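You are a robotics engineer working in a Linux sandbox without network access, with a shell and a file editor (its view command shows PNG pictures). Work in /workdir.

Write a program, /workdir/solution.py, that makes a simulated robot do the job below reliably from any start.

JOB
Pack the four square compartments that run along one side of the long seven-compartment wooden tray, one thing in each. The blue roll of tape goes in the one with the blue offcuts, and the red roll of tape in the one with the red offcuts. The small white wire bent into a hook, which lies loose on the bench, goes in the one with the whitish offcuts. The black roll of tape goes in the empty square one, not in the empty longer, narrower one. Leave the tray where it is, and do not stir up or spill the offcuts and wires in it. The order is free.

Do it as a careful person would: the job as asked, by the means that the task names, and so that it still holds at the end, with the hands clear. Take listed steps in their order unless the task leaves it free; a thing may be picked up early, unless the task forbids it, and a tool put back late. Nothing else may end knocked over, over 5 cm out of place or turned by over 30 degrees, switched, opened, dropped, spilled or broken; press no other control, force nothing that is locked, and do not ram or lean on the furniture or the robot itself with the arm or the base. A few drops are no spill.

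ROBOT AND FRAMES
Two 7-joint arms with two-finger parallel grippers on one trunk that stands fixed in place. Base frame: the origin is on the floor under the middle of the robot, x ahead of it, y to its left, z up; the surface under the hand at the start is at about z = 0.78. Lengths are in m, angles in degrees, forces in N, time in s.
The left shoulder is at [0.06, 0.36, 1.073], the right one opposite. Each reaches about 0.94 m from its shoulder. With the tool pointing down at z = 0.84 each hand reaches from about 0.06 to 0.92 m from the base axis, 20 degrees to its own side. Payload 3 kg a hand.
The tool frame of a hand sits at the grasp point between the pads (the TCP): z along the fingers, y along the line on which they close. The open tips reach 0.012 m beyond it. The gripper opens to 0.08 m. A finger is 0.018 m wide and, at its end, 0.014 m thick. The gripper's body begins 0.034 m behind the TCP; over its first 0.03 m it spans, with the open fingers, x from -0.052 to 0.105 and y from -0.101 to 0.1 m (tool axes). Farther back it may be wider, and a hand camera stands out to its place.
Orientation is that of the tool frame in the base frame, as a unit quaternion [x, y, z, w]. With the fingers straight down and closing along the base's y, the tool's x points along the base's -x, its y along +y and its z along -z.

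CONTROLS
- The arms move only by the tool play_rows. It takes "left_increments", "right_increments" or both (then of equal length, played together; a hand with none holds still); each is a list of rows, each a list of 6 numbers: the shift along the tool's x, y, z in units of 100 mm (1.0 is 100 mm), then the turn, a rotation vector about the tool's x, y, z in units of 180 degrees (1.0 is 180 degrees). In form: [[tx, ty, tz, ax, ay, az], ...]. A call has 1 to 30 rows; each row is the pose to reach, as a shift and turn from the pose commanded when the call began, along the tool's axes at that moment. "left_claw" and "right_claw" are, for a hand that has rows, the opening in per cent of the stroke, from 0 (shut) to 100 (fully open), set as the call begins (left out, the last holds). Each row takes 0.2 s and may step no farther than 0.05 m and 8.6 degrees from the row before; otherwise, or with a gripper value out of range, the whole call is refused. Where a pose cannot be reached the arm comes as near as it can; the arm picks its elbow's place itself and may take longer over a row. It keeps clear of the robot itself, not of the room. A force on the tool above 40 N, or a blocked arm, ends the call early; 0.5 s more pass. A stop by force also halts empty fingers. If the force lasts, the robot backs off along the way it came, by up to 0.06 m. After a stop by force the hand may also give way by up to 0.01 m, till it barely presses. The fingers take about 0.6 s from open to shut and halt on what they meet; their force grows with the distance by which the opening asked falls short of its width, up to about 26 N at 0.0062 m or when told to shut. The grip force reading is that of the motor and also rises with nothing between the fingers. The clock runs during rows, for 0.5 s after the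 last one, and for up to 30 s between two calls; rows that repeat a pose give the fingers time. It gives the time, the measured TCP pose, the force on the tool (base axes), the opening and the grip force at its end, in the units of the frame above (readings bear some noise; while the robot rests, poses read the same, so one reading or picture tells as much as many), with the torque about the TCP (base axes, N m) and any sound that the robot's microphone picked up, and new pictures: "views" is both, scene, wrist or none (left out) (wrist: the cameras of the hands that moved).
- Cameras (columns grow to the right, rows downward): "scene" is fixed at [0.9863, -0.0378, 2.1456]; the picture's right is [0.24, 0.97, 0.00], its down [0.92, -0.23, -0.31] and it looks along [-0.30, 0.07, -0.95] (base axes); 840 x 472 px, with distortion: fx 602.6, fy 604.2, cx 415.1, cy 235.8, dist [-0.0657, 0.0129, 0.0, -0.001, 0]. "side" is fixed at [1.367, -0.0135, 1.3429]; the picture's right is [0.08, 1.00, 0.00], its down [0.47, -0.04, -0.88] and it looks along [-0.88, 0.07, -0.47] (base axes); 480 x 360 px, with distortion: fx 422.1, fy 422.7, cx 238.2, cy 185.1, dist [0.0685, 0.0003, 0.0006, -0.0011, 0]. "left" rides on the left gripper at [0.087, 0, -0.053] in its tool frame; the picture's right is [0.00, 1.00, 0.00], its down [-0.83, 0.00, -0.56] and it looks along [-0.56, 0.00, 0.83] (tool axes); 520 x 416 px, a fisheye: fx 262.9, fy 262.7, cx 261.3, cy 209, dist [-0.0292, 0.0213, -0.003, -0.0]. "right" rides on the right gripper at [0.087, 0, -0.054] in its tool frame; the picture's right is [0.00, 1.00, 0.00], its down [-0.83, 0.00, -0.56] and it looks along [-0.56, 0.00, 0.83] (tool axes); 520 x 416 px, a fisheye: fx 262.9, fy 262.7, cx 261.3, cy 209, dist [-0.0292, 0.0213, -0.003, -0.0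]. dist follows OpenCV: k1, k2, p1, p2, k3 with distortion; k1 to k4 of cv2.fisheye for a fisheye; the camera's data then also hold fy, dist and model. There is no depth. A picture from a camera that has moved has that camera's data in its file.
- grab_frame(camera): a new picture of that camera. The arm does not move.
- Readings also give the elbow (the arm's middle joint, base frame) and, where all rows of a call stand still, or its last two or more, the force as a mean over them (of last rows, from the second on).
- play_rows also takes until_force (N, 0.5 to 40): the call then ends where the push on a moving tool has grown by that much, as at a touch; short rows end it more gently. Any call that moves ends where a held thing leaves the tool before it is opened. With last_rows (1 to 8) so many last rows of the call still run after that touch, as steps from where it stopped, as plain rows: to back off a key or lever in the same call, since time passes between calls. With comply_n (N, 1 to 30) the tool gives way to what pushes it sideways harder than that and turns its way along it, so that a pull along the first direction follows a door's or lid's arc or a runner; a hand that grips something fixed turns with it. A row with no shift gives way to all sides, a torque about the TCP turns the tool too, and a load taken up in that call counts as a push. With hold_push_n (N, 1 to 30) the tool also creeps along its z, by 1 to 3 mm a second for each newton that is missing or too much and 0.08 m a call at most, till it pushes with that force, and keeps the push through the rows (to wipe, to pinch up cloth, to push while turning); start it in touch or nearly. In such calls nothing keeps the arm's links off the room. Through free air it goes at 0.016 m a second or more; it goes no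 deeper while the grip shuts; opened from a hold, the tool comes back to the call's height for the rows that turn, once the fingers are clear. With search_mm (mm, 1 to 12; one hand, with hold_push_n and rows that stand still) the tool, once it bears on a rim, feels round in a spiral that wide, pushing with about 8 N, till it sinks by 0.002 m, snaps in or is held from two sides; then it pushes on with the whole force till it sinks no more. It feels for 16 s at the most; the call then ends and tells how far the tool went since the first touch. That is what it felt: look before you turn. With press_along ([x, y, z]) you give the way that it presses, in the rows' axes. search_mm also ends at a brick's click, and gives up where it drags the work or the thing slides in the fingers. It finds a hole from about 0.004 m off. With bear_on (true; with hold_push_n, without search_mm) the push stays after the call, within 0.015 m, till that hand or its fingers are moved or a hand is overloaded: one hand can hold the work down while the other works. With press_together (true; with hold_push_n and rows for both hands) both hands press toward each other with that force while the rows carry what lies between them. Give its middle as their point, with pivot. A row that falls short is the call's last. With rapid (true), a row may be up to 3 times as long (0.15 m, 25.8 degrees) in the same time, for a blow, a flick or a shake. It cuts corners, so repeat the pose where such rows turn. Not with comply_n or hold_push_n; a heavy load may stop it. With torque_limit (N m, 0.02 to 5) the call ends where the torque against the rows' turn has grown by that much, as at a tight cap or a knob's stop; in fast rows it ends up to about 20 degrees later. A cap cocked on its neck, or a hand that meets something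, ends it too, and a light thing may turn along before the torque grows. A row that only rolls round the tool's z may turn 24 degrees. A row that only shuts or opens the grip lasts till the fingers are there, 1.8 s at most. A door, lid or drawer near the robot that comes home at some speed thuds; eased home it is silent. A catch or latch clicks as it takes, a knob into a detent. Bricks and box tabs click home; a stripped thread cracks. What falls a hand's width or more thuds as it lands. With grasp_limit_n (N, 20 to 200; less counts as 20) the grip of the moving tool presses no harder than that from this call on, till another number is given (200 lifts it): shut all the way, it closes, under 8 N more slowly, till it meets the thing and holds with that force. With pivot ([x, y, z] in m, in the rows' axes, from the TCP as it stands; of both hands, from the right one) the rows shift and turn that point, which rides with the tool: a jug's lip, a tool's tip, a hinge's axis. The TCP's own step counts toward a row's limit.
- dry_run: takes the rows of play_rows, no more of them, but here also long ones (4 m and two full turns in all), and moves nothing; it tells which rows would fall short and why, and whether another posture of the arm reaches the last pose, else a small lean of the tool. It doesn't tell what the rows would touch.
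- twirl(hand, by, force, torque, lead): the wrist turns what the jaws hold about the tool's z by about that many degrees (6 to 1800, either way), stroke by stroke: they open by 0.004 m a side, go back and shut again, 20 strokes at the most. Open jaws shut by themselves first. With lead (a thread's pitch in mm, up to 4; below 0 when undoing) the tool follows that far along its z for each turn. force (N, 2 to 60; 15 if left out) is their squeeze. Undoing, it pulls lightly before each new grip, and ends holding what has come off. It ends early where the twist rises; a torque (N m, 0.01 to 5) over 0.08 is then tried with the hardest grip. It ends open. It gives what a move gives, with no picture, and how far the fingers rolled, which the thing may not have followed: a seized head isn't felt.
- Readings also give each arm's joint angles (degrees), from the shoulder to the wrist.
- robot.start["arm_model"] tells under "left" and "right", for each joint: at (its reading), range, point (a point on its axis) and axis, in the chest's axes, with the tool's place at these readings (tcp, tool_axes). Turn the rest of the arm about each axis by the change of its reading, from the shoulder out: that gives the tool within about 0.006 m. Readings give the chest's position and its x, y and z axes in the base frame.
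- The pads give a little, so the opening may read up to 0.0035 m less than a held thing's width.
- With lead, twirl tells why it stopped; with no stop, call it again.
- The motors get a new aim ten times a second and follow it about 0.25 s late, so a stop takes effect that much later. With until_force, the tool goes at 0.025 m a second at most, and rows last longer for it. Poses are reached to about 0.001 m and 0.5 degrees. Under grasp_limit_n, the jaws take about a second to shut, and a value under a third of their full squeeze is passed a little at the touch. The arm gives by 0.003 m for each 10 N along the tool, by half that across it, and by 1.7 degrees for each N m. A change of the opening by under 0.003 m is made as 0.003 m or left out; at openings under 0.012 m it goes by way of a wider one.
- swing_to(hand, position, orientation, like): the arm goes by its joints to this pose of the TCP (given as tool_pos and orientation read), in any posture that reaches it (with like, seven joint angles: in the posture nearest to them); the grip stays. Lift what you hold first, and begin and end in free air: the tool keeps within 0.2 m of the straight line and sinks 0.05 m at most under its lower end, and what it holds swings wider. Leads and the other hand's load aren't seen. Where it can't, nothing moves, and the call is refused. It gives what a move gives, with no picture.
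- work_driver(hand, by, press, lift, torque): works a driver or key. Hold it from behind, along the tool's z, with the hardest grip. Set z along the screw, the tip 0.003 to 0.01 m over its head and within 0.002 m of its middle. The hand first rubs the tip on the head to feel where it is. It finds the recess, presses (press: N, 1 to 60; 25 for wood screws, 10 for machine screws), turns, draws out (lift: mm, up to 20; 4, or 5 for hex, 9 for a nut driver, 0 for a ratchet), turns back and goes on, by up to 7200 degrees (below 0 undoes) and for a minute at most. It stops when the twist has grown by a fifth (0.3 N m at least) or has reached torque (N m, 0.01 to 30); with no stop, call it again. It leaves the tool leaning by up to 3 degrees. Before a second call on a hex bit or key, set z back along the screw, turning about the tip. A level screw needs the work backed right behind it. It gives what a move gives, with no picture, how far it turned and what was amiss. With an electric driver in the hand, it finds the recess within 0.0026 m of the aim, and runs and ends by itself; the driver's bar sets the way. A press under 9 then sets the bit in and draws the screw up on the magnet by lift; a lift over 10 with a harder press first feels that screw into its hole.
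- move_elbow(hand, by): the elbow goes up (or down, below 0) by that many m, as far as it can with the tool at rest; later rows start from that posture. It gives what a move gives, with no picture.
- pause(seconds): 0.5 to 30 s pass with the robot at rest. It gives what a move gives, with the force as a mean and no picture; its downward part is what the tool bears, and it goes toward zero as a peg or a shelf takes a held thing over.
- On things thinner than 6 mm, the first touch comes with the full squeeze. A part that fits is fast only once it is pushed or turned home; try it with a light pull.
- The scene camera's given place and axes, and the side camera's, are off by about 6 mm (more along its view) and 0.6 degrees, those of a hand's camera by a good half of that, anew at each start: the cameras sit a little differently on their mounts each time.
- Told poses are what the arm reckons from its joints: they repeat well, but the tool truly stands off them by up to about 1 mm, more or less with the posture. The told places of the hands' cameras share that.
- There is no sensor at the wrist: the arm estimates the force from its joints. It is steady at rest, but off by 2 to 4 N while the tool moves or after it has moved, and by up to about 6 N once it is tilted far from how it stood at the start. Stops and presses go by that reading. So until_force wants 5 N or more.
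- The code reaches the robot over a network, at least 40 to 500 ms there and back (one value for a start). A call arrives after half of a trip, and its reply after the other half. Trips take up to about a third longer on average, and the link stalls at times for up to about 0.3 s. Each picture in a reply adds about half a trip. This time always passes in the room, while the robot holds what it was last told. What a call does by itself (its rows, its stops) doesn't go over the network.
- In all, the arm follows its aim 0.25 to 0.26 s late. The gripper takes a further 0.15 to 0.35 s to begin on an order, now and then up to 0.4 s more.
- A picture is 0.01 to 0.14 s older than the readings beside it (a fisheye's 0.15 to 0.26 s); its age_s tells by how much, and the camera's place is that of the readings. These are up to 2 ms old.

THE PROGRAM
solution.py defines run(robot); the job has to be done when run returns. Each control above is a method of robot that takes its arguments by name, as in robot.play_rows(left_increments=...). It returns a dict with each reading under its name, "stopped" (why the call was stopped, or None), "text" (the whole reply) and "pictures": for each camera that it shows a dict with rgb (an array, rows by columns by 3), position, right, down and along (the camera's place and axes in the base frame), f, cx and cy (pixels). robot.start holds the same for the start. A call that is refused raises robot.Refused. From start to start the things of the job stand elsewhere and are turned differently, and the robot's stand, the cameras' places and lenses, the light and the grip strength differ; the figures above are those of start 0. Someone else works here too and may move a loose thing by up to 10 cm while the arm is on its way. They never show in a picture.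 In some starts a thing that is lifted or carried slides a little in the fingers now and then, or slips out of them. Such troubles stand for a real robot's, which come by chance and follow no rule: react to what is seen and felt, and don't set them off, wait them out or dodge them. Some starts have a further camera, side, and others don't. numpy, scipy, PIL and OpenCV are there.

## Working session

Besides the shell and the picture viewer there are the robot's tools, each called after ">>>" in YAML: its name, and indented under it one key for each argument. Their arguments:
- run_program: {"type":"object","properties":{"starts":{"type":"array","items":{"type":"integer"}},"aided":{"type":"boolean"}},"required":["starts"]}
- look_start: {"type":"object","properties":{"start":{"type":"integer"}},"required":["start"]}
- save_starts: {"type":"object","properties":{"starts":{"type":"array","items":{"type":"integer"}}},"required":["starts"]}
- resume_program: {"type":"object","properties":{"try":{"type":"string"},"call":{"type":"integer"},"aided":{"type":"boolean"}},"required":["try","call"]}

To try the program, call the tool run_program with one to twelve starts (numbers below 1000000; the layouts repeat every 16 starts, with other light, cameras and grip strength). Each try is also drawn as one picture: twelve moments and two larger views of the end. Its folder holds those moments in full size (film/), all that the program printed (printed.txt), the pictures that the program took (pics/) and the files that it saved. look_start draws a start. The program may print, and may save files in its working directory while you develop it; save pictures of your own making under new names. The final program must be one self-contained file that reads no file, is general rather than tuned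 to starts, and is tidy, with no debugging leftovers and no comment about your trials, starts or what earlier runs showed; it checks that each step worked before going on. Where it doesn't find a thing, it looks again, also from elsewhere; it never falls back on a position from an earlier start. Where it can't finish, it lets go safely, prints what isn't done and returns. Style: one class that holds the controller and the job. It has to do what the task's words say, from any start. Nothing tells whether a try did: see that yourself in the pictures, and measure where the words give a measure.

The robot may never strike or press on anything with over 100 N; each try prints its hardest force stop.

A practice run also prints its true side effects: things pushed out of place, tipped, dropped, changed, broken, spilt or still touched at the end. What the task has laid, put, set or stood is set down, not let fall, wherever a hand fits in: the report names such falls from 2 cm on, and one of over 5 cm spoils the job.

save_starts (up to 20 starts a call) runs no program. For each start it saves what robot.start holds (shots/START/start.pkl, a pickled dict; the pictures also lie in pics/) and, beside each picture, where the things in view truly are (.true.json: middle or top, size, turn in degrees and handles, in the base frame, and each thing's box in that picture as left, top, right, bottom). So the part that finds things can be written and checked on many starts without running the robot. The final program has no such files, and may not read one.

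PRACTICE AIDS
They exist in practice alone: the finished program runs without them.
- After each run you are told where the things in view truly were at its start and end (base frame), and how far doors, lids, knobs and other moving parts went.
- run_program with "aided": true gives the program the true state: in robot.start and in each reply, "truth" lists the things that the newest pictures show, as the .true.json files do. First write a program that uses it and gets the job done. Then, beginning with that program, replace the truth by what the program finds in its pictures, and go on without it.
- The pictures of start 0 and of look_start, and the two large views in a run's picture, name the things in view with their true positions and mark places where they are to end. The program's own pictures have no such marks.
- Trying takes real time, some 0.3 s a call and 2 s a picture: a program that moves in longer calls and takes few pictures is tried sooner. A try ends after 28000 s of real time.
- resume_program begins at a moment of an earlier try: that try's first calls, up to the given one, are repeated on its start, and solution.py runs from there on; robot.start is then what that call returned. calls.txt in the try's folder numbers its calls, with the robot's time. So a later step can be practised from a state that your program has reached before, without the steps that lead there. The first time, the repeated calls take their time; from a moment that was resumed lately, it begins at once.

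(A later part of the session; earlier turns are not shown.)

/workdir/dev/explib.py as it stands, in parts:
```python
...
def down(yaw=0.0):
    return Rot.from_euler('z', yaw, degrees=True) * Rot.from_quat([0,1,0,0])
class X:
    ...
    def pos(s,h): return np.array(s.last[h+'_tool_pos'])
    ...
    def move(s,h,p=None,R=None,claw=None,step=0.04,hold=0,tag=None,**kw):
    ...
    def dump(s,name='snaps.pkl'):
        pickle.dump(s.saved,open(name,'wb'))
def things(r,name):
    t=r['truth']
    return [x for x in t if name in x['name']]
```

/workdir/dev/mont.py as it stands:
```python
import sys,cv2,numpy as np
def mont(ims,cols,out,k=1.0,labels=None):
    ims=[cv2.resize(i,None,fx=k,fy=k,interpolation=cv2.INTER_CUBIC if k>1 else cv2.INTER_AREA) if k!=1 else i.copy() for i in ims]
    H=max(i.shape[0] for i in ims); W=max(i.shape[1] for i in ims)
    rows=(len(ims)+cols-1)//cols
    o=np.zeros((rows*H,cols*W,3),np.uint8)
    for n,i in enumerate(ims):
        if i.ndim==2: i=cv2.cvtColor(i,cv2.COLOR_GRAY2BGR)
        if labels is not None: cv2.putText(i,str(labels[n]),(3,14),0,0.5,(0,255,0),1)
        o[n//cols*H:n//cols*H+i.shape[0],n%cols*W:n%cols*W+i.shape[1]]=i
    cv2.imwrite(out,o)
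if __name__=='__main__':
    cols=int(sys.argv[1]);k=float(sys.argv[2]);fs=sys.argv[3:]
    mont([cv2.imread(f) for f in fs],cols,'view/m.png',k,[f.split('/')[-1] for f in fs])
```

View /workdir/view/m.png

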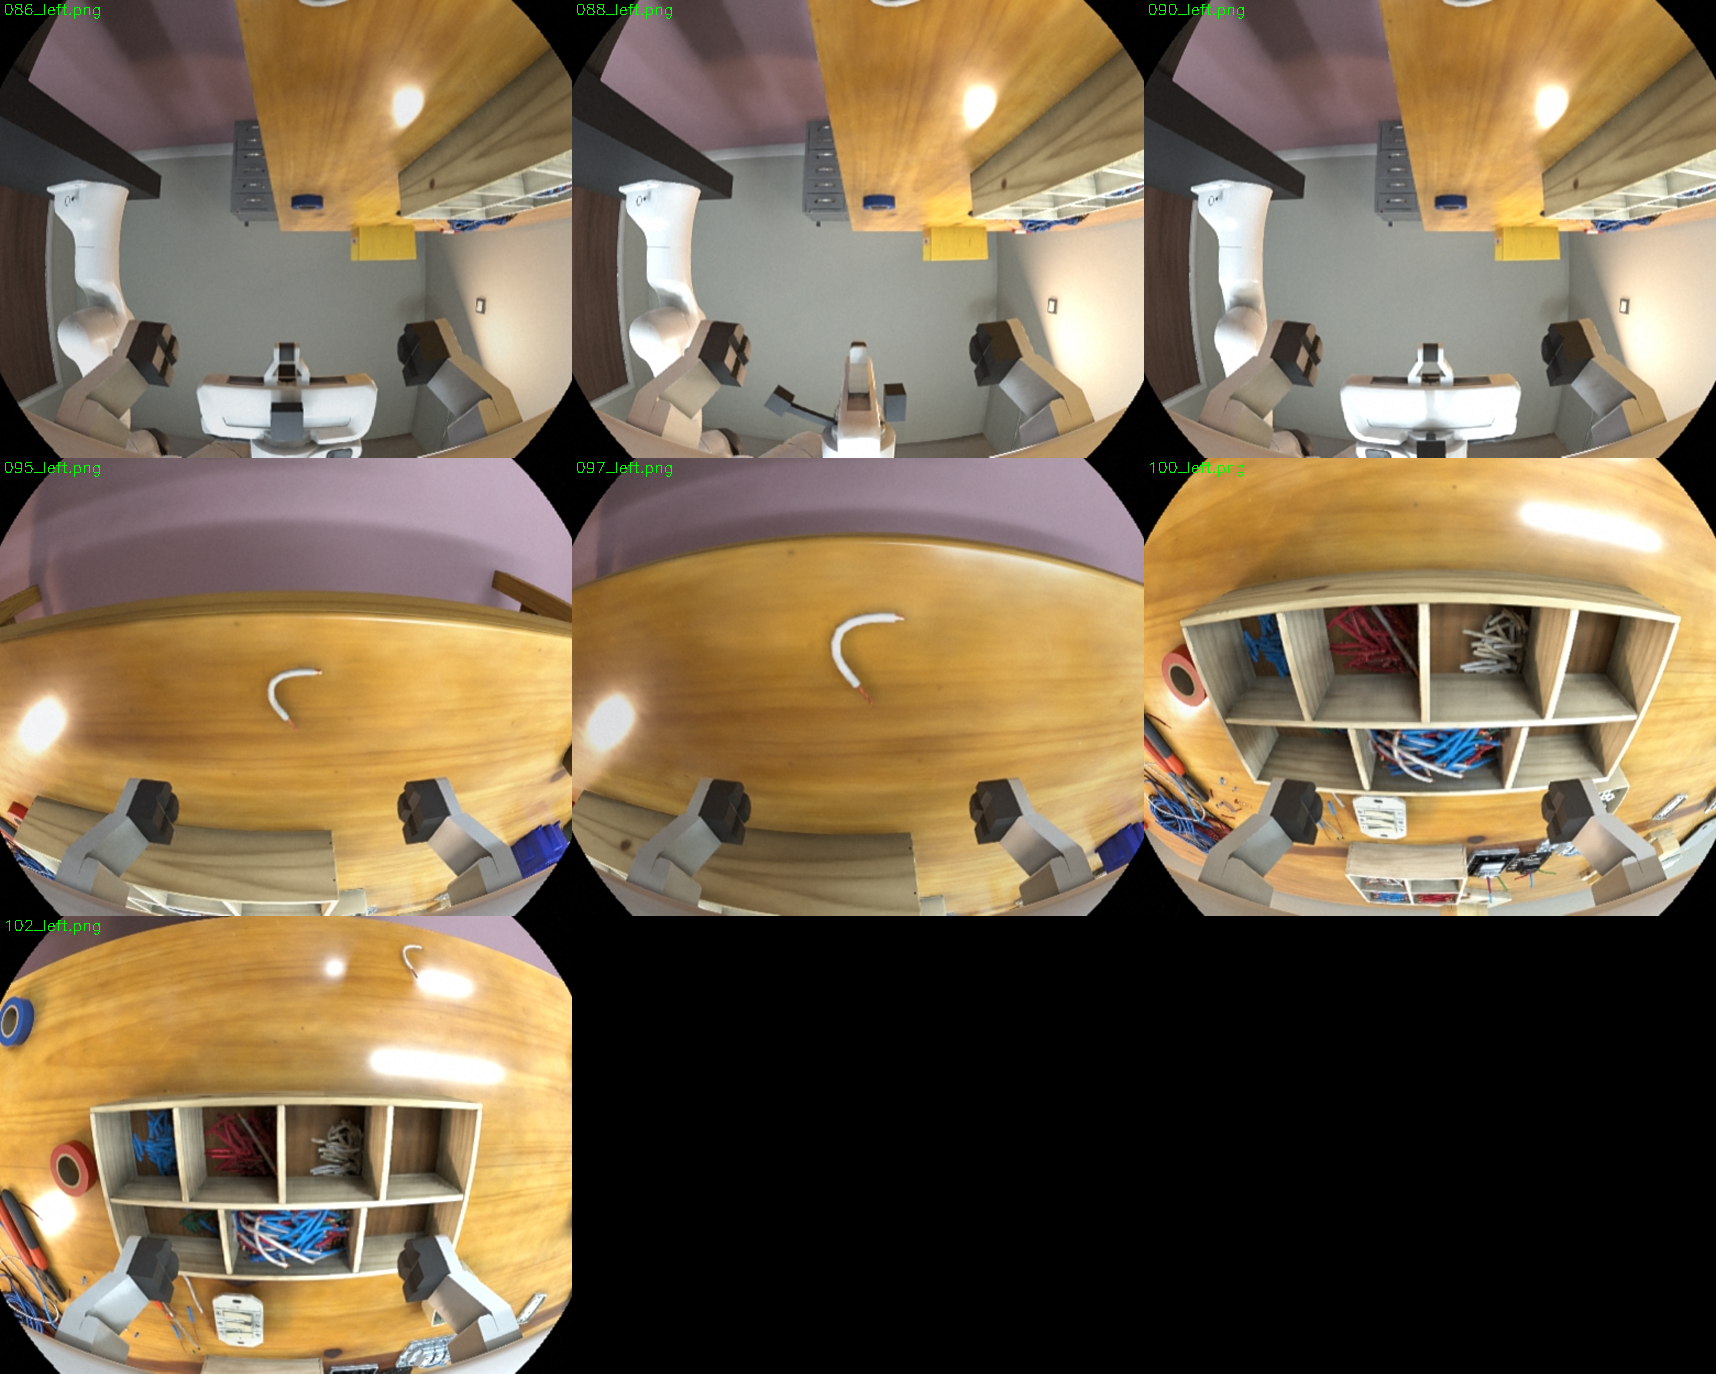

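```bash
cd /workdir; cat > dev/geo.py <<'E'
import numpy as np, cv2, pickle, json
def project(pic,P):
    R=np.array([pic['right'],pic['down'],pic['along']]); q=(P-pic['position'])@R.T
    d=pic['dist']
    if pic['model']=='fisheye':
        r=np.hypot(q[...,0],q[...,1])+1e-12; th=np.arctan2(r,q[...,2]); t2=th*th
        s=th*(1+t2*(d[0]+t2*(d[1]+t2*(d[2]+t2*d[3]))))/r
        x,y=q[...,0]*s,q[...,1]*s
    else:
        a,b=q[...,0]/q[...,2],q[...,1]/q[...,2]; r2=a*a+b*b; k=1+r2*(d[0]+r2*(d[1]+r2*d[4]))
        x=a*k+2*d[2]*a*b+d[3]*(r2+2*a*a); y=b*k+d[2]*(r2+2*b*b)+2*d[3]*a*b
    return np.stack([pic['f']*x+pic['cx'],pic['fy']*y+pic['cy']],-1)
def ortho(pic,x0,x1,y0,y1,z,res):
    X,Y=np.meshgrid(np.arange(x0,x1,res),np.arange(y0,y1,res),indexing='ij')
    uv=project(pic,np.stack([X,Y,np.full_like(X,z)],-1)).astype(np.float32)
    return cv2.remap(pic['rgb'],uv[...,0],uv[...,1],cv2.INTER_CUBIC)[...,::-1].copy()
E
cat > dev/o1.py <<'E'
import sys; sys.path.insert(0,'dev')
from geo import *; from mont import mont
S=pickle.load(open('runs/003_start0/snaps.pkl','rb'))
S1=pickle.load(open('runs/002_start0/snaps.pkl','rb'))
t=[s['pic'] for s in S if s['tag']=='tray']; h=[s['pic'] for s in S if s['tag']=='hook']
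a=[ortho(p,0.63,0.83,-0.2,0.2,0.844,0.0005) for p in t]
b=np.hstack([ortho(h[1],0.477,0.557,0.082,0.162,0.7815,0.0002),ortho(S1[0]['pic'],0.499,0.579,-0.374,-0.294,0.799,0.0002)])
st=pickle.load(open('shots/0/start.pkl','rb'))['pictures']
a+=[ortho(st[c],0.63,0.83,-0.2,0.2,0.844,0.0005) for c in('left','right','scene')]
mont(a+[b],2,'view/m.png')
E
python3 dev/o1.py
```

```text
Traceback (most recent call last):
  File "/workdir/dev/o1.py", line 7, in <module>
    b=np.hstack([ortho(h[1],0.477,0.557,0.082,0.162,0.7815,0.0002),ortho(S1[0]['pic'],0.499,0.579,-0.374,-0.294,0.799,0.0002)])
ValueError: all the input array dimensions except for the concatenation axis must match exactly, but along dimension 0, the array at index 0 has size 401 and the array at index 1 has size 400
```

View /workdir/view/m.png

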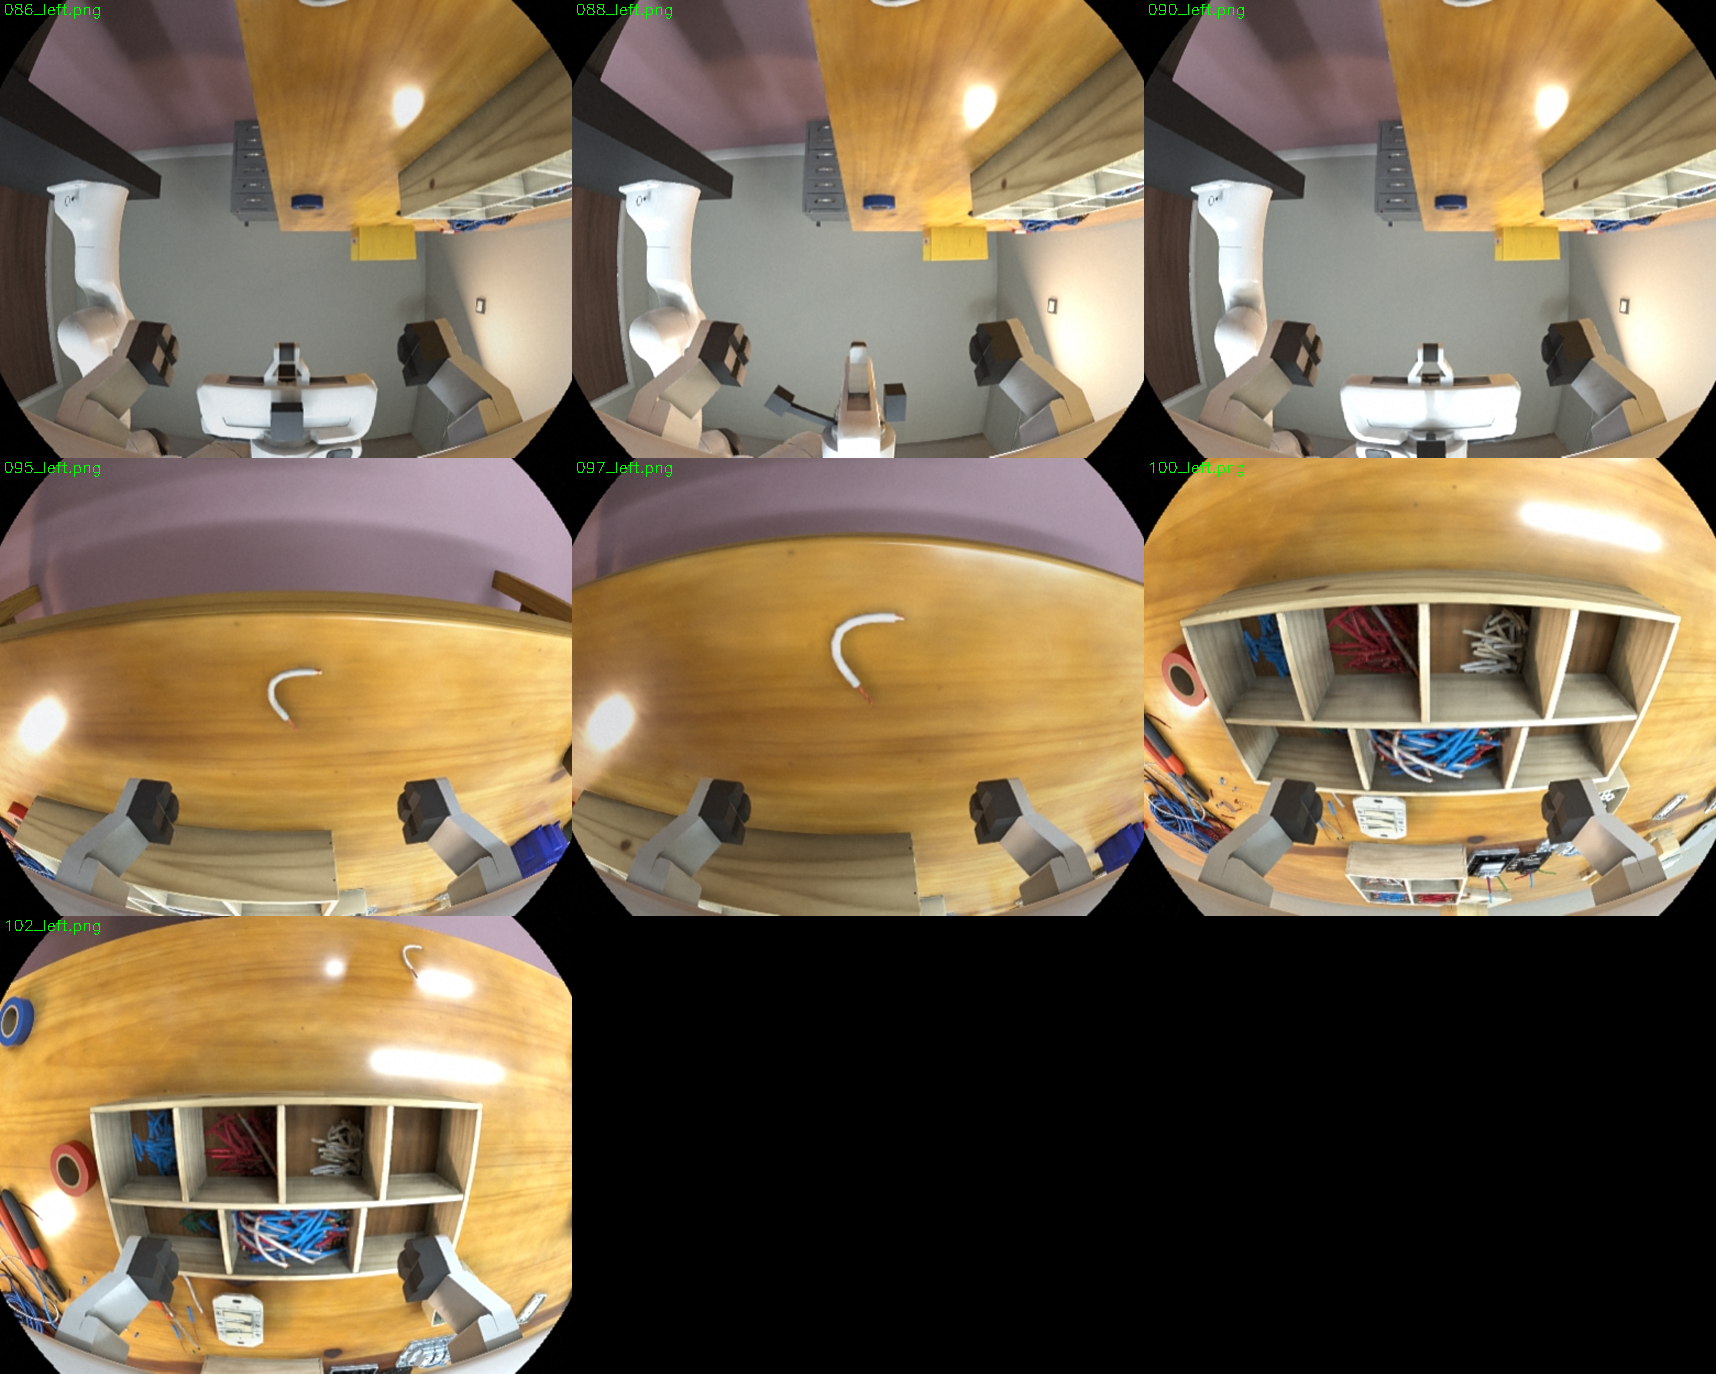

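```bash
cd /workdir; sed -i 's/np.arange(x0,x1,res),np.arange(y0,y1,res)/x0+res*np.arange(round((x1-x0)\/res)),y0+res*np.arange(round((y1-y0)\/res))/' dev/geo.py; python3 dev/o1.py
```

```text
(no output)
```

View /workdir/view/m.png

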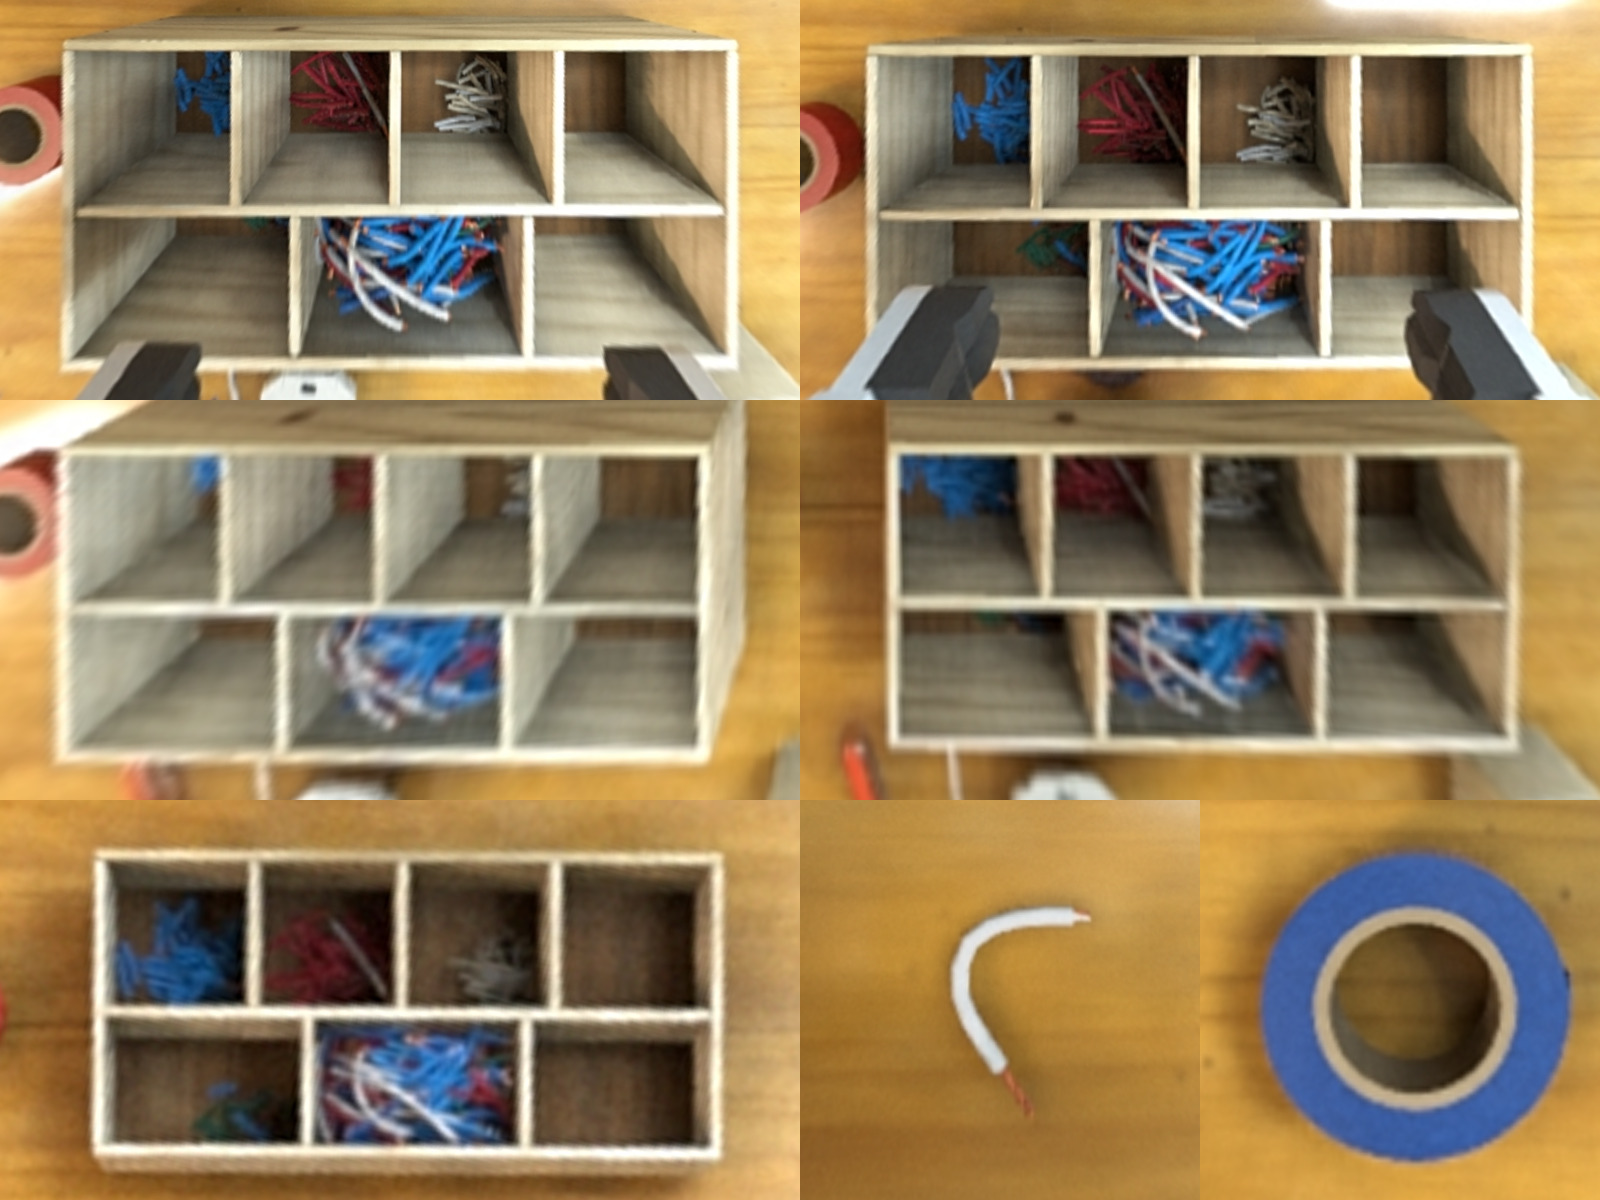

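```bash
cd /workdir; cat > dev/exp3.py <<'E'
def yawR(yaw,tilt=0): return Rot.from_euler('y',-tilt,degrees=True)*down(yaw)
HOOK=np.array([(290,117),(275,116),(225,116),(190,125),(168,148),(160,180),(168,215),(185,245),(200,268),(230,312)])[:,::-1]*0.0002/1.07
def rot2(a): a=np.radians(a); return np.array([[np.cos(a),-np.sin(a)],[np.sin(a),np.cos(a)]])
HOOK=HOOK@rot2(17).T; HOOK-=(HOOK.max(0)+HOOK.min(0))/2
class Y(X):
    yaw={'left':0,'right':0}
    def go(s,h,p,yaw,tilt=0,**kw):
        y0=s.yaw[h]
        if abs(yaw-y0)>100:
            s.move(h,(s.cmd[h][0]+np.array(p))/2,yawR((yaw+y0)/2,tilt))
        s.yaw[h]=yaw
        return s.move(h,p,yawR(yaw,tilt),**kw)
    def snap(s,cam,tag=''):
        r=X.snap(s,cam,tag); s.saved[-1]['state']['truth']=r['truth']; return r
def run(robot):
    x=Y(robot)
    try: job(x,robot)
    finally: x.dump()
def job(x,robot):
    st=robot.start
    x.saved.append(dict(tag='start',cam=None,pic=None,state=dict(st)))
    comp={k:np.array(things(st,k)[0]['top'][:2]) for k in('blue offcut comp','red offcut comp','white offcut comp','empty square')}
    C=comp['blue offcut comp']+[0.035,0.117]
    rolls=[np.array(t['centre'][:2]) for t in things(st,'insulating tape')]
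    rolls.sort(key=lambda p:p[1])
    sc=st['pictures']['scene']
    park={'left':[0.5,0.36,1.08],'right':[0.5,-0.36,1.08]}
    print(robot.dry_run(right_increments=[[0,0,0.5,0,0,0],[-6,0,0,0,0,0]]))
    x.go('left',park['left'],0); x.snap('left','park')
    for h,s in(('right',-1),('left',1)):
        for dx,dy,z,yaw,tilt in((-0.17,0.05,1.02,0,25),(-0.05,0.06,0.97,0,0),(-0.04,0.05,0.97,85,0),(-0.06,0.08,0.99,170,0),(-0.02,0.04,0.96,170,25)):
            x.go(h,[C[0]+dx,C[1]+s*dy,z],-s*yaw,tilt,claw=100,hold=2,tag='cal'); x.snap(h,'cal')
        x.go(h,park[h],0,hold=2); x.snap(h,'park')
        if h=='right':
            jobs=[(rolls[0],'blue offcut comp'),(rolls[1],'red offcut comp')]
            for p,c in jobs: roll(x,h,p,comp[c],C,c)
        else:
            roll(x,h,rolls[2],comp['empty square'],C,'empty')
            hook(x,h,comp['white offcut comp'],C)
        x.go(h,[C[0]-0.04,C[1]+s*0.05,0.99],0,hold=2); x.snap(h,'done')
        x.go(h,park[h],0)
def near(r,name,p):
    return min(things(r,name),key=lambda t:np.linalg.norm(np.array(t['centre'][:2])-p[:2]))
def roll(x,h,p,goal,C,name):
    s=1 if h=='left' else -1
    yaw=0
    if abs(p[0]-C[0])<0.11 and abs(p[1]-C[1])<0.28: yaw=-s*90
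    x.go(h,[p[0],p[1],0.92],yaw,claw=0,hold=2); r=x.snap(h,'roll_far')
    p=np.array(near(r,'insulating tape',p)['centre'])
    x.go(h,[p[0],p[1],0.845],yaw,hold=2); r=x.snap(h,'roll_near')
    p=np.array(near(r,'insulating tape',p)['centre'])
    x.go(h,[p[0],p[1],0.815],yaw,hold=1,tag='hover')
    x.go(h,[p[0],p[1],0.801],yaw,step=0.002,until_force=8,tag='in')
    x.move(h,claw=20,tag='spread'); x.snap(h,'spread')
    x.go(h,[p[0],p[1],0.89],yaw,step=0.02,hold=1,tag='lift'); r=x.snap(h,'held'); print(near(r,'insulating tape',p))
    x.go(h,[goal[0],goal[1],0.89],0,step=0.025,hold=2,tag='carried'); r=x.snap(h,'held_over'); print(near(r,'insulating tape',goal))
    x.go(h,[goal[0],goal[1],0.825],0,step=0.004,until_force=6,tag='down1');r=x.snap(h,'held_in'); print(near(r,'insulating tape',goal))
    if name=='empty': x.go(h,[goal[0],goal[1],0.811],0,step=0.002,until_force=6,tag='down2')
    x.move(h,claw=0,hold=2,tag='release')
    x.go(h,[goal[0],goal[1],0.90],0,step=0.02,hold=1,tag='out'); r=x.snap(h,'placed'); print('PLACED',name,goal,near(r,'insulating tape',goal))
def hook(x,h,goal,C):
    r=x.snap(h,'x'); t=things(r,'hooked')
    t=t[0] if t else things(x.r.start,'hooked')[0]
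    p=np.array(t['centre'])
    x.go(h,[p[0],p[1],0.92],0,claw=100,hold=2); r=x.snap(h,'hook_far'); t=things(r,'hooked')[0]; p=np.array(t['centre'])
    x.go(h,[p[0],p[1],0.87],0,hold=2); r=x.snap(h,'hook_near'); t=things(r,'hooked')[0]; p=np.array(t['centre'])
    P=HOOK@rot2(t['yaw']).T+p[:2]
    best=None
    for g,d in(((P[1]+P[2])/2,P[2]-P[1]),(P[7],P[8]-P[6]),(P[4],P[5]-P[3])):
        a=np.degrees(np.arctan2(d[1],d[0])); a=(a+90)%180-90
        if best is None or abs(a)<abs(best[1]): best=(g,a)
    g,a=best
    if C[0]-0.077-g[0]<0.07: a=-180+a*0.3 
    x.go(h,[g[0],g[1],0.87],a,claw=25,hold=2); x.snap(h,'hook_aim')
    x.go(h,[g[0],g[1],0.802],a,step=0.02)
    x.go(h,[g[0],g[1],0.788],a,step=0.001,until_force=6,tag='touch')
    q=x.pos(h); x.go(h,[g[0],g[1],q[2]+0.0007],a,tag='eased')
    x.move(h,claw=0,hold=2,tag='pinch'); x.snap(h,'hook_pinch')
    x.go(h,[g[0],g[1],0.88],a,step=0.02,hold=1,tag='lift'); r=x.snap(h,'hook_held'); print(things(r,'hooked'))
    x.go(h,[goal[0],goal[1],0.88],0,step=0.025,hold=2,tag='carried'); r=x.snap(h,'hook_over'); print(things(r,'hooked'))
    x.go(h,[goal[0],goal[1],0.813],0,step=0.004,until_force=6,tag='down'); r=x.snap(h,'hook_in'); print(things(r,'hooked'))
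    x.move(h,claw=16,hold=2,tag='release')
    x.go(h,[goal[0],goal[1],0.90],0,step=0.02,hold=1,tag='out'); r=x.snap(h,'placed'); print('PLACED',goal,things(r,'hooked'))
E
cat dev/explib.py dev/exp3.py > solution.py
```

```text
(no output)
```

>>> run_program:
  starts: [0]
  aided: true

```text
start 0: the program ran to its end; ended at 175 s after 108 calls; force stops 0; side effects: tape red is still touched; picture: runs/004_start0/film.png
truly, at the start (base frame, m): insulating tape middle [0.583, 0.424, 0.789], turned 52.0 degrees; empty square compartment top [0.695, 0.115, 0.784], turned 0.0 degrees; hooked white wire middle [0.517, 0.122, 0.782], turned -17.0 degrees; white offcut compartment top [0.695, 0.036, 0.784], turned 0.0 degrees; insulating tape middle [0.725, -0.242, 0.789], turned -175.0 degrees; red offcut compartment top [0.695, -0.041, 0.784], turned 0.0 degrees; insulating tape middle [0.539, -0.334, 0.789], turned -169.0 degrees; blue offcut compartment top [0.695, -0.117, 0.784], turned 0.0 degrees; short blue wire middle [0.706, -0.112, 0.793], turned 74.0 degrees; red insulation offcut middle [0.681, -0.059, 0.788], turned 122.0 degrees; red insulation offcut middle [0.704, -0.056, 0.791], turned 96.0 degrees; red insulation offcut middle [0.708, -0.054, 0.793], turned 96.0 degrees; short white wire middle [0.697, -0.024, 0.795], turned 34.0 degrees; red insulation offcut middle [0.697, -0.016, 0.794], turned 21.0 degrees; short blue wire middle [0.74, -0.013, 0.818], turned 90.0 degrees; red insulation offcut middle [0.69, -0.008, 0.788], turned 4.0 degrees
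truly, at the end (base frame, m): insulating tape middle [0.697, 0.115, 0.793], turned 56.0 degrees; empty square compartment top [0.695, 0.115, 0.784], turned 0.0 degrees; hooked white wire middle [0.57, 0.054, 0.782], turned -30.0 degrees; white offcut compartment top [0.695, 0.036, 0.784], turned 0.0 degrees; insulating tape middle [0.503, -0.359, 1.068], turned 77.0 degrees; red offcut compartment top [0.695, -0.041, 0.784], turned 0.0 degrees; insulating tape middle [0.693, -0.112, 0.799], turned -176.0 degrees; blue offcut compartment top [0.695, -0.117, 0.784], turned 0.0 degrees; short red wire middle [0.795, -0.366, 0.782], turned -116.0 degrees; short blue wire middle [0.703, -0.111, 0.788], turned 61.0 degrees
truly, parts that move: pliers handle turns from 0 (shut) to 30 (open) degrees: 0 at the start, 0 to 0 on the way, 0 at the end; tester power switch turns from -7 (shut) to 7 (open) degrees: -7 at the start, -7 to -7 on the way, -7 at the end
p None
{'name': 'insulating tape', 'centre': [0.695, 0.115, 0.814], 'size': [0.062, 0.062, 0.019], 'yaw': 53.0, 'tilt': 0, 'foot_top_z': [0.804, 0.823]}
down2 t 136.3 p [0.6951, 0.1149, 0.8112] q [0.001, 1.0, 0.0, 0.001] F [0.4, 0.4, -1.8] gap 0.0048 gf 0.0 stop None
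release t 138.1 p [0.6951, 0.1148, 0.8114] q [0.001, 1.0, 0.0, 0.001] F [0.3, 0.4, -1.5] gap 0.0 gf 20.4 stop None
out t 140.1 p [0.6943, 0.1148, 0.9004] q [0.001, 1.0, 0.0, 0.001] F [0.3, -0.5, -3.5] gap 0.0 gf 20.3 stop None
PLACED empty [0.695 0.115] {'name': 'insulating tape', 'centre': [0.697, 0.115, 0.793], 'size': [0.062, 0.062, 0.019], 'yaw': 56.0, 'tilt': 0, 'foot_top_z': [0.784, 0.803]}
touch t 152.9 p [0.5073, 0.1146, 0.7922] q [0.246, 0.969, 0.001, 0.001] F [-0.3, -0.8, -1.0] gap 0.0202 gf 0.1 stop stopped in row 14 (left hand): the force on the tool changed by as much as was asked; the commanded pose now lies on the row's line, as far along as the tool got
eased t 153.9 p [0.5074, 0.1145, 0.7922] q [0.246, 0.969, 0.001, 0.002] F [-0.1, -1.3, -1.4] gap 0.0202 gf 0.1 stop None
pinch t 155.7 p [0.5076, 0.1143, 0.7931] q [0.246, 0.969, -0.001, -0.001] F [1.7, -1.2, -2.4] gap 0.0073 gf 26.1 stop None
lift t 157.7 p [0.5068, 0.1137, 0.8796] q [0.247, 0.969, -0.001, -0.001] F [1.3, 0.7, -2.2] gap 0.0 gf 18.6 stop stopped in row 6 (left hand): the held thing left the tool; the commanded pose is now the measured one
[{'name': 'hooked white wire', 'centre': [0.571, 0.055, 0.783], 'size': [0.039, 0.023, 0.005], 'yaw': -31.0, 'tilt': 176, 'foot_top_z': [0.779, 0.786]}]
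carried t 161.0 p [0.6947, 0.0359, 0.88] q [0.0, 1.0, -0.002, -0.002] F [-0.1, 0.5, -0.6] gap 0.0 gf 18.8 stop None
[{'name': 'hooked white wire', 'centre': [0.57, 0.054, 0.782], 'size': [0.039, 0.023, 0.005], 'yaw': -30.0, 'tilt': 180, 'foot_top_z': [0.779, 0.784]}]
down t 165.5 p [0.6948, 0.0358, 0.8132] q [0.0, 1.0, -0.002, -0.002] F [0.7, -0.6, -2.2] gap 0.0 gf 18.8 stop None
[{'name': 'hooked white wire', 'centre': [0.57, 0.054, 0.782], 'size': [0.039, 0.023, 0.005], 'yaw': -30.0, 'tilt': 180, 'foot_top_z': [0.779, 0.784]}]
release t 167.7 p [0.6948, 0.036, 0.8132] q [0.0, 1.0, -0.002, -0.002] F [0.7, -0.7, -2.2] gap 0.013 gf 0.2 stop None
out t 169.7 p [0.6946, 0.0361, 0.9001] q [0.0, 1.0, -0.002, -0.002] F [1.9, -0.6, -1.4] gap 0.013 gf 0.1 stop None
PLACED [0.695 0.036] [{'name': 'hooked white wire', 'centre': [0.57, 0.054, 0.782], 'size': [0.039, 0.023, 0.005], 'yaw': -30.0, 'tilt': 180, 'foot_top_z': [0.779, 0.784]}]
```

```bash
cd /workdir; cut -c1-230 runs/004_start0/printed.txt | head -48 | sed 's/q \[[^]]*\]//; s/.size.: \[[^]]*\], //; s/.name.: .insulating tape., //'; cat > dev/sn.py <<'E'
import sys,pickle; sys.path.insert(0,'dev')
from mont import mont
S=pickle.load(open(sys.argv[1]+'/snaps.pkl','rb')); tags=sys.argv[4:]
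S=[(i,s) for i,s in enumerate(S) if s['pic'] is not None and (s['tag'] in tags or str(i) in tags)]
mont([s['pic']['rgb'][...,::-1].copy() for i,s in S],int(sys.argv[2]),'view/m.png',float(sys.argv[3]),[f"{i} {s['tag']}" for i,s in S])
E
python3 dev/sn.py runs/004_start0 4 0.8 held_in placed hook_aim hook_pinch hook_held held_over
```

```text
{'stopped': None, 'text': 'right hand would fall short: row 2 (row 2: the arm is stretched; short by 0.324 m and 0.0 degrees; no clear posture reaches the last pose from here)', 'right hand would fall short': 'row 2 (row 2: the ar
cal t 4.1 p [0.5601, -0.0501, 1.0196]  F [-0.4, -1.6, -0.1] gap 0.0801 gf 0.0 stop None
cal t 6.4 p [0.6801, -0.0606, 0.9699]  F [-0.4, -1.3, 1.2] gap 0.0801 gf 0.0 stop None
cal t 10.1 p [0.69, -0.0502, 0.9695]  F [-0.8, -0.8, 0.4] gap 0.0801 gf 0.1 stop None
cal t 13.9 p [0.6695, -0.08, 0.9904]  F [-0.5, -0.3, -0.5] gap 0.0801 gf 0.0 stop None
cal t 16.2 p [0.7097, -0.0398, 0.9601]  F [-0.8, -1.0, 1.5] gap 0.0801 gf 0.1 stop None
hover t 28.8 p [0.538, -0.3339, 0.8154]  F [-1.5, 0.6, 0.8] gap 0.0 gf 20.0 stop None
in t 31.0 p [0.5386, -0.3335, 0.801]  F [-0.8, 0.4, 1.6] gap 0.0 gf 20.0 stop None
spread t 36.7 p [0.5385, -0.3337, 0.801]  F [-0.7, 0.3, 1.8] gap 0.004 gf 0.1 stop None
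lift t 39.1 p [0.5378, -0.3339, 0.89]  F [0.9, 0.3, 0.6] gap 0.0042 gf 0.1 stop None
{'centre': [0.539, -0.334, 0.878], 'yaw': -169.0, 'tilt': 0, 'foot_top_z': [0.869, 0.888]}
carried t 42.8 p [0.6942, -0.1168, 0.8895]  F [-0.4, -0.7, 1.2] gap 0.0044 gf 0.0 stop None
{'centre': [0.695, -0.117, 0.878], 'yaw': -169.0, 'tilt': 0, 'foot_top_z': [0.869, 0.888]}
down1 t 47.5 p [0.6942, -0.1167, 0.8246]  F [-0.1, -1.0, -0.7] gap 0.0044 gf 0.1 stop None
{'centre': [0.695, -0.117, 0.813], 'yaw': -169.0, 'tilt': 0, 'foot_top_z': [0.804, 0.823]}
release t 49.6 p [0.6943, -0.1168, 0.8247]  F [0.1, -0.9, -0.3] gap 0.0 gf 20.1 stop None
out t 51.4 p [0.694, -0.1171, 0.9002]  F [-0.3, -1.1, 0.8] gap 0.0 gf 20.7 stop None
PLACED blue offcut comp [ 0.695 -0.117] {'centre': [0.693, -0.112, 0.799], 'yaw': -176.0, 'tilt': 5, 'foot_top_z': [0.787, 0.812]}
hover t 58.8 p [0.7241, -0.2422, 0.815]  F [0.4, -1.2, 0.1] gap 0.0 gf 20.4 stop None
in t 61.0 p [0.7242, -0.2416, 0.8008]  F [0.3, 0.0, 0.6] gap 0.0 gf 20.5 stop None
spread t 66.7 p [0.7242, -0.2416, 0.8009]  F [0.4, 0.0, 0.5] gap 0.0051 gf 0.0 stop None
lift t 69.1 p [0.724, -0.2421, 0.89]  F [0.5, -0.4, -0.2] gap 0.0053 gf 0.1 stop None
{'centre': [0.724, -0.242, 0.879], 'yaw': -176.0, 'tilt': 0, 'foot_top_z': [0.869, 0.888]}
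carried t 73.2 p [0.6942, -0.041, 0.89]  F [-0.5, -0.5, 0.9] gap 0.0053 gf 0.0 stop None
{'centre': [0.694, -0.04, 0.879], 'yaw': 94.0, 'tilt': 0, 'foot_top_z': [0.869, 0.888]}
down1 t 77.7 p [0.6945, -0.0409, 0.8251]  F [0.5, -1.0, 0.6] gap 0.0053 gf 0.0 stop None
{'centre': [0.694, -0.04, 0.814], 'yaw': 94.0, 'tilt': 0, 'foot_top_z': [0.804, 0.823]}
release t 79.7 p [0.6945, -0.0412, 0.8248]  F [0.5, -0.9, 1.1] gap 0.0 gf 18.6 stop None
out t 81.4 p [0.6942, -0.0408, 0.9002]  F [-0.1, -1.2, 0.8] gap 0.0 gf 19.1 stop None
PLACED red offcut comp [ 0.695 -0.041] {'centre': [0.698, -0.04, 0.889], 'yaw': 77.0, 'tilt': 0, 'foot_top_z': [0.879, 0.898]}
cal t 89.8 p [0.56, 0.0495, 1.0202]  F [1.3, 0.6, -3.8] gap 0.0801 gf 0.1 stop None
cal t 92.1 p [0.6798, 0.0597, 0.9701]  F [1.3, 0.0, -2.2] gap 0.0801 gf 0.0 stop None
cal t 95.8 p [0.6902, 0.0499, 0.9704]  F [1.1, -1.1, -2.1] gap 0.0801 gf 0.0 stop None
cal t 99.5 p [0.6699, 0.0795, 0.9901]  F [1.0, -2.0, -2.2] gap 0.0801 gf 0.0 stop None
cal t 101.9 p [0.7098, 0.0395, 0.9606]  F [1.3, 1.9, -4.3] gap 0.0801 gf 0.0 stop None
hover t 114.7 p [0.5829, 0.4236, 0.8148]  F [-0.3, -1.3, -2.9] gap 0.0 gf 20.3 stop None
in t 116.8 p [0.5833, 0.4234, 0.8015]  F [-1.0, -0.8, -1.6] gap 0.0 gf 20.5 stop None
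spread t 122.6 p [0.5832, 0.4234, 0.8015]  F [-0.9, -1.0, -1.5] gap 0.0044 gf 0.1 stop None
lift t 124.9 p [0.5824, 0.424, 0.8896]  F [-0.1, 0.0, -2.6] gap 0.0044 gf 0.1 stop None
{'centre': [0.582, 0.424, 0.878], 'yaw': 53.0, 'tilt': 0, 'foot_top_z': [0.868, 0.887]}
carried t 129.2 p [0.6943, 0.1151, 0.8898]  F [0.4, -1.4, -3.0] gap 0.0046 gf 0.0 stop None
{'centre': [0.694, 0.115, 0.878], 'yaw': 53.0, 'tilt': 0, 'foot_top_z': [0.869, 0.888]}
down1 t 133.8 p [0.6949, 0.1142, 0.8257]  F [0.7, -1.1, -2.7] gap 0.0046 gf 0.1 stop None
{'centre': [0.695, 0.115, 0.814], 'yaw': 53.0, 'tilt': 0, 'foot_top_z': [0.804, 0.823]}
down2 t 136.3 p [0.6951, 0.1149, 0.8112]  F [0.4, 0.4, -1.8] gap 0.0048 gf 0.0 stop None
release t 138.1 p [0.6951, 0.1148, 0.8114]  F [0.3, 0.4, -1.5] gap 0.0 gf 20.4 stop None
out t 140.1 p [0.6943, 0.1148, 0.9004]  F [0.3, -0.5, -3.5] gap 0.0 gf 20.3 stop None
PLACED empty [0.695 0.115] {'centre': [0.697, 0.115, 0.793], 'yaw': 56.0, 'tilt': 0, 'foot_top_z': [0.784, 0.803]}
```

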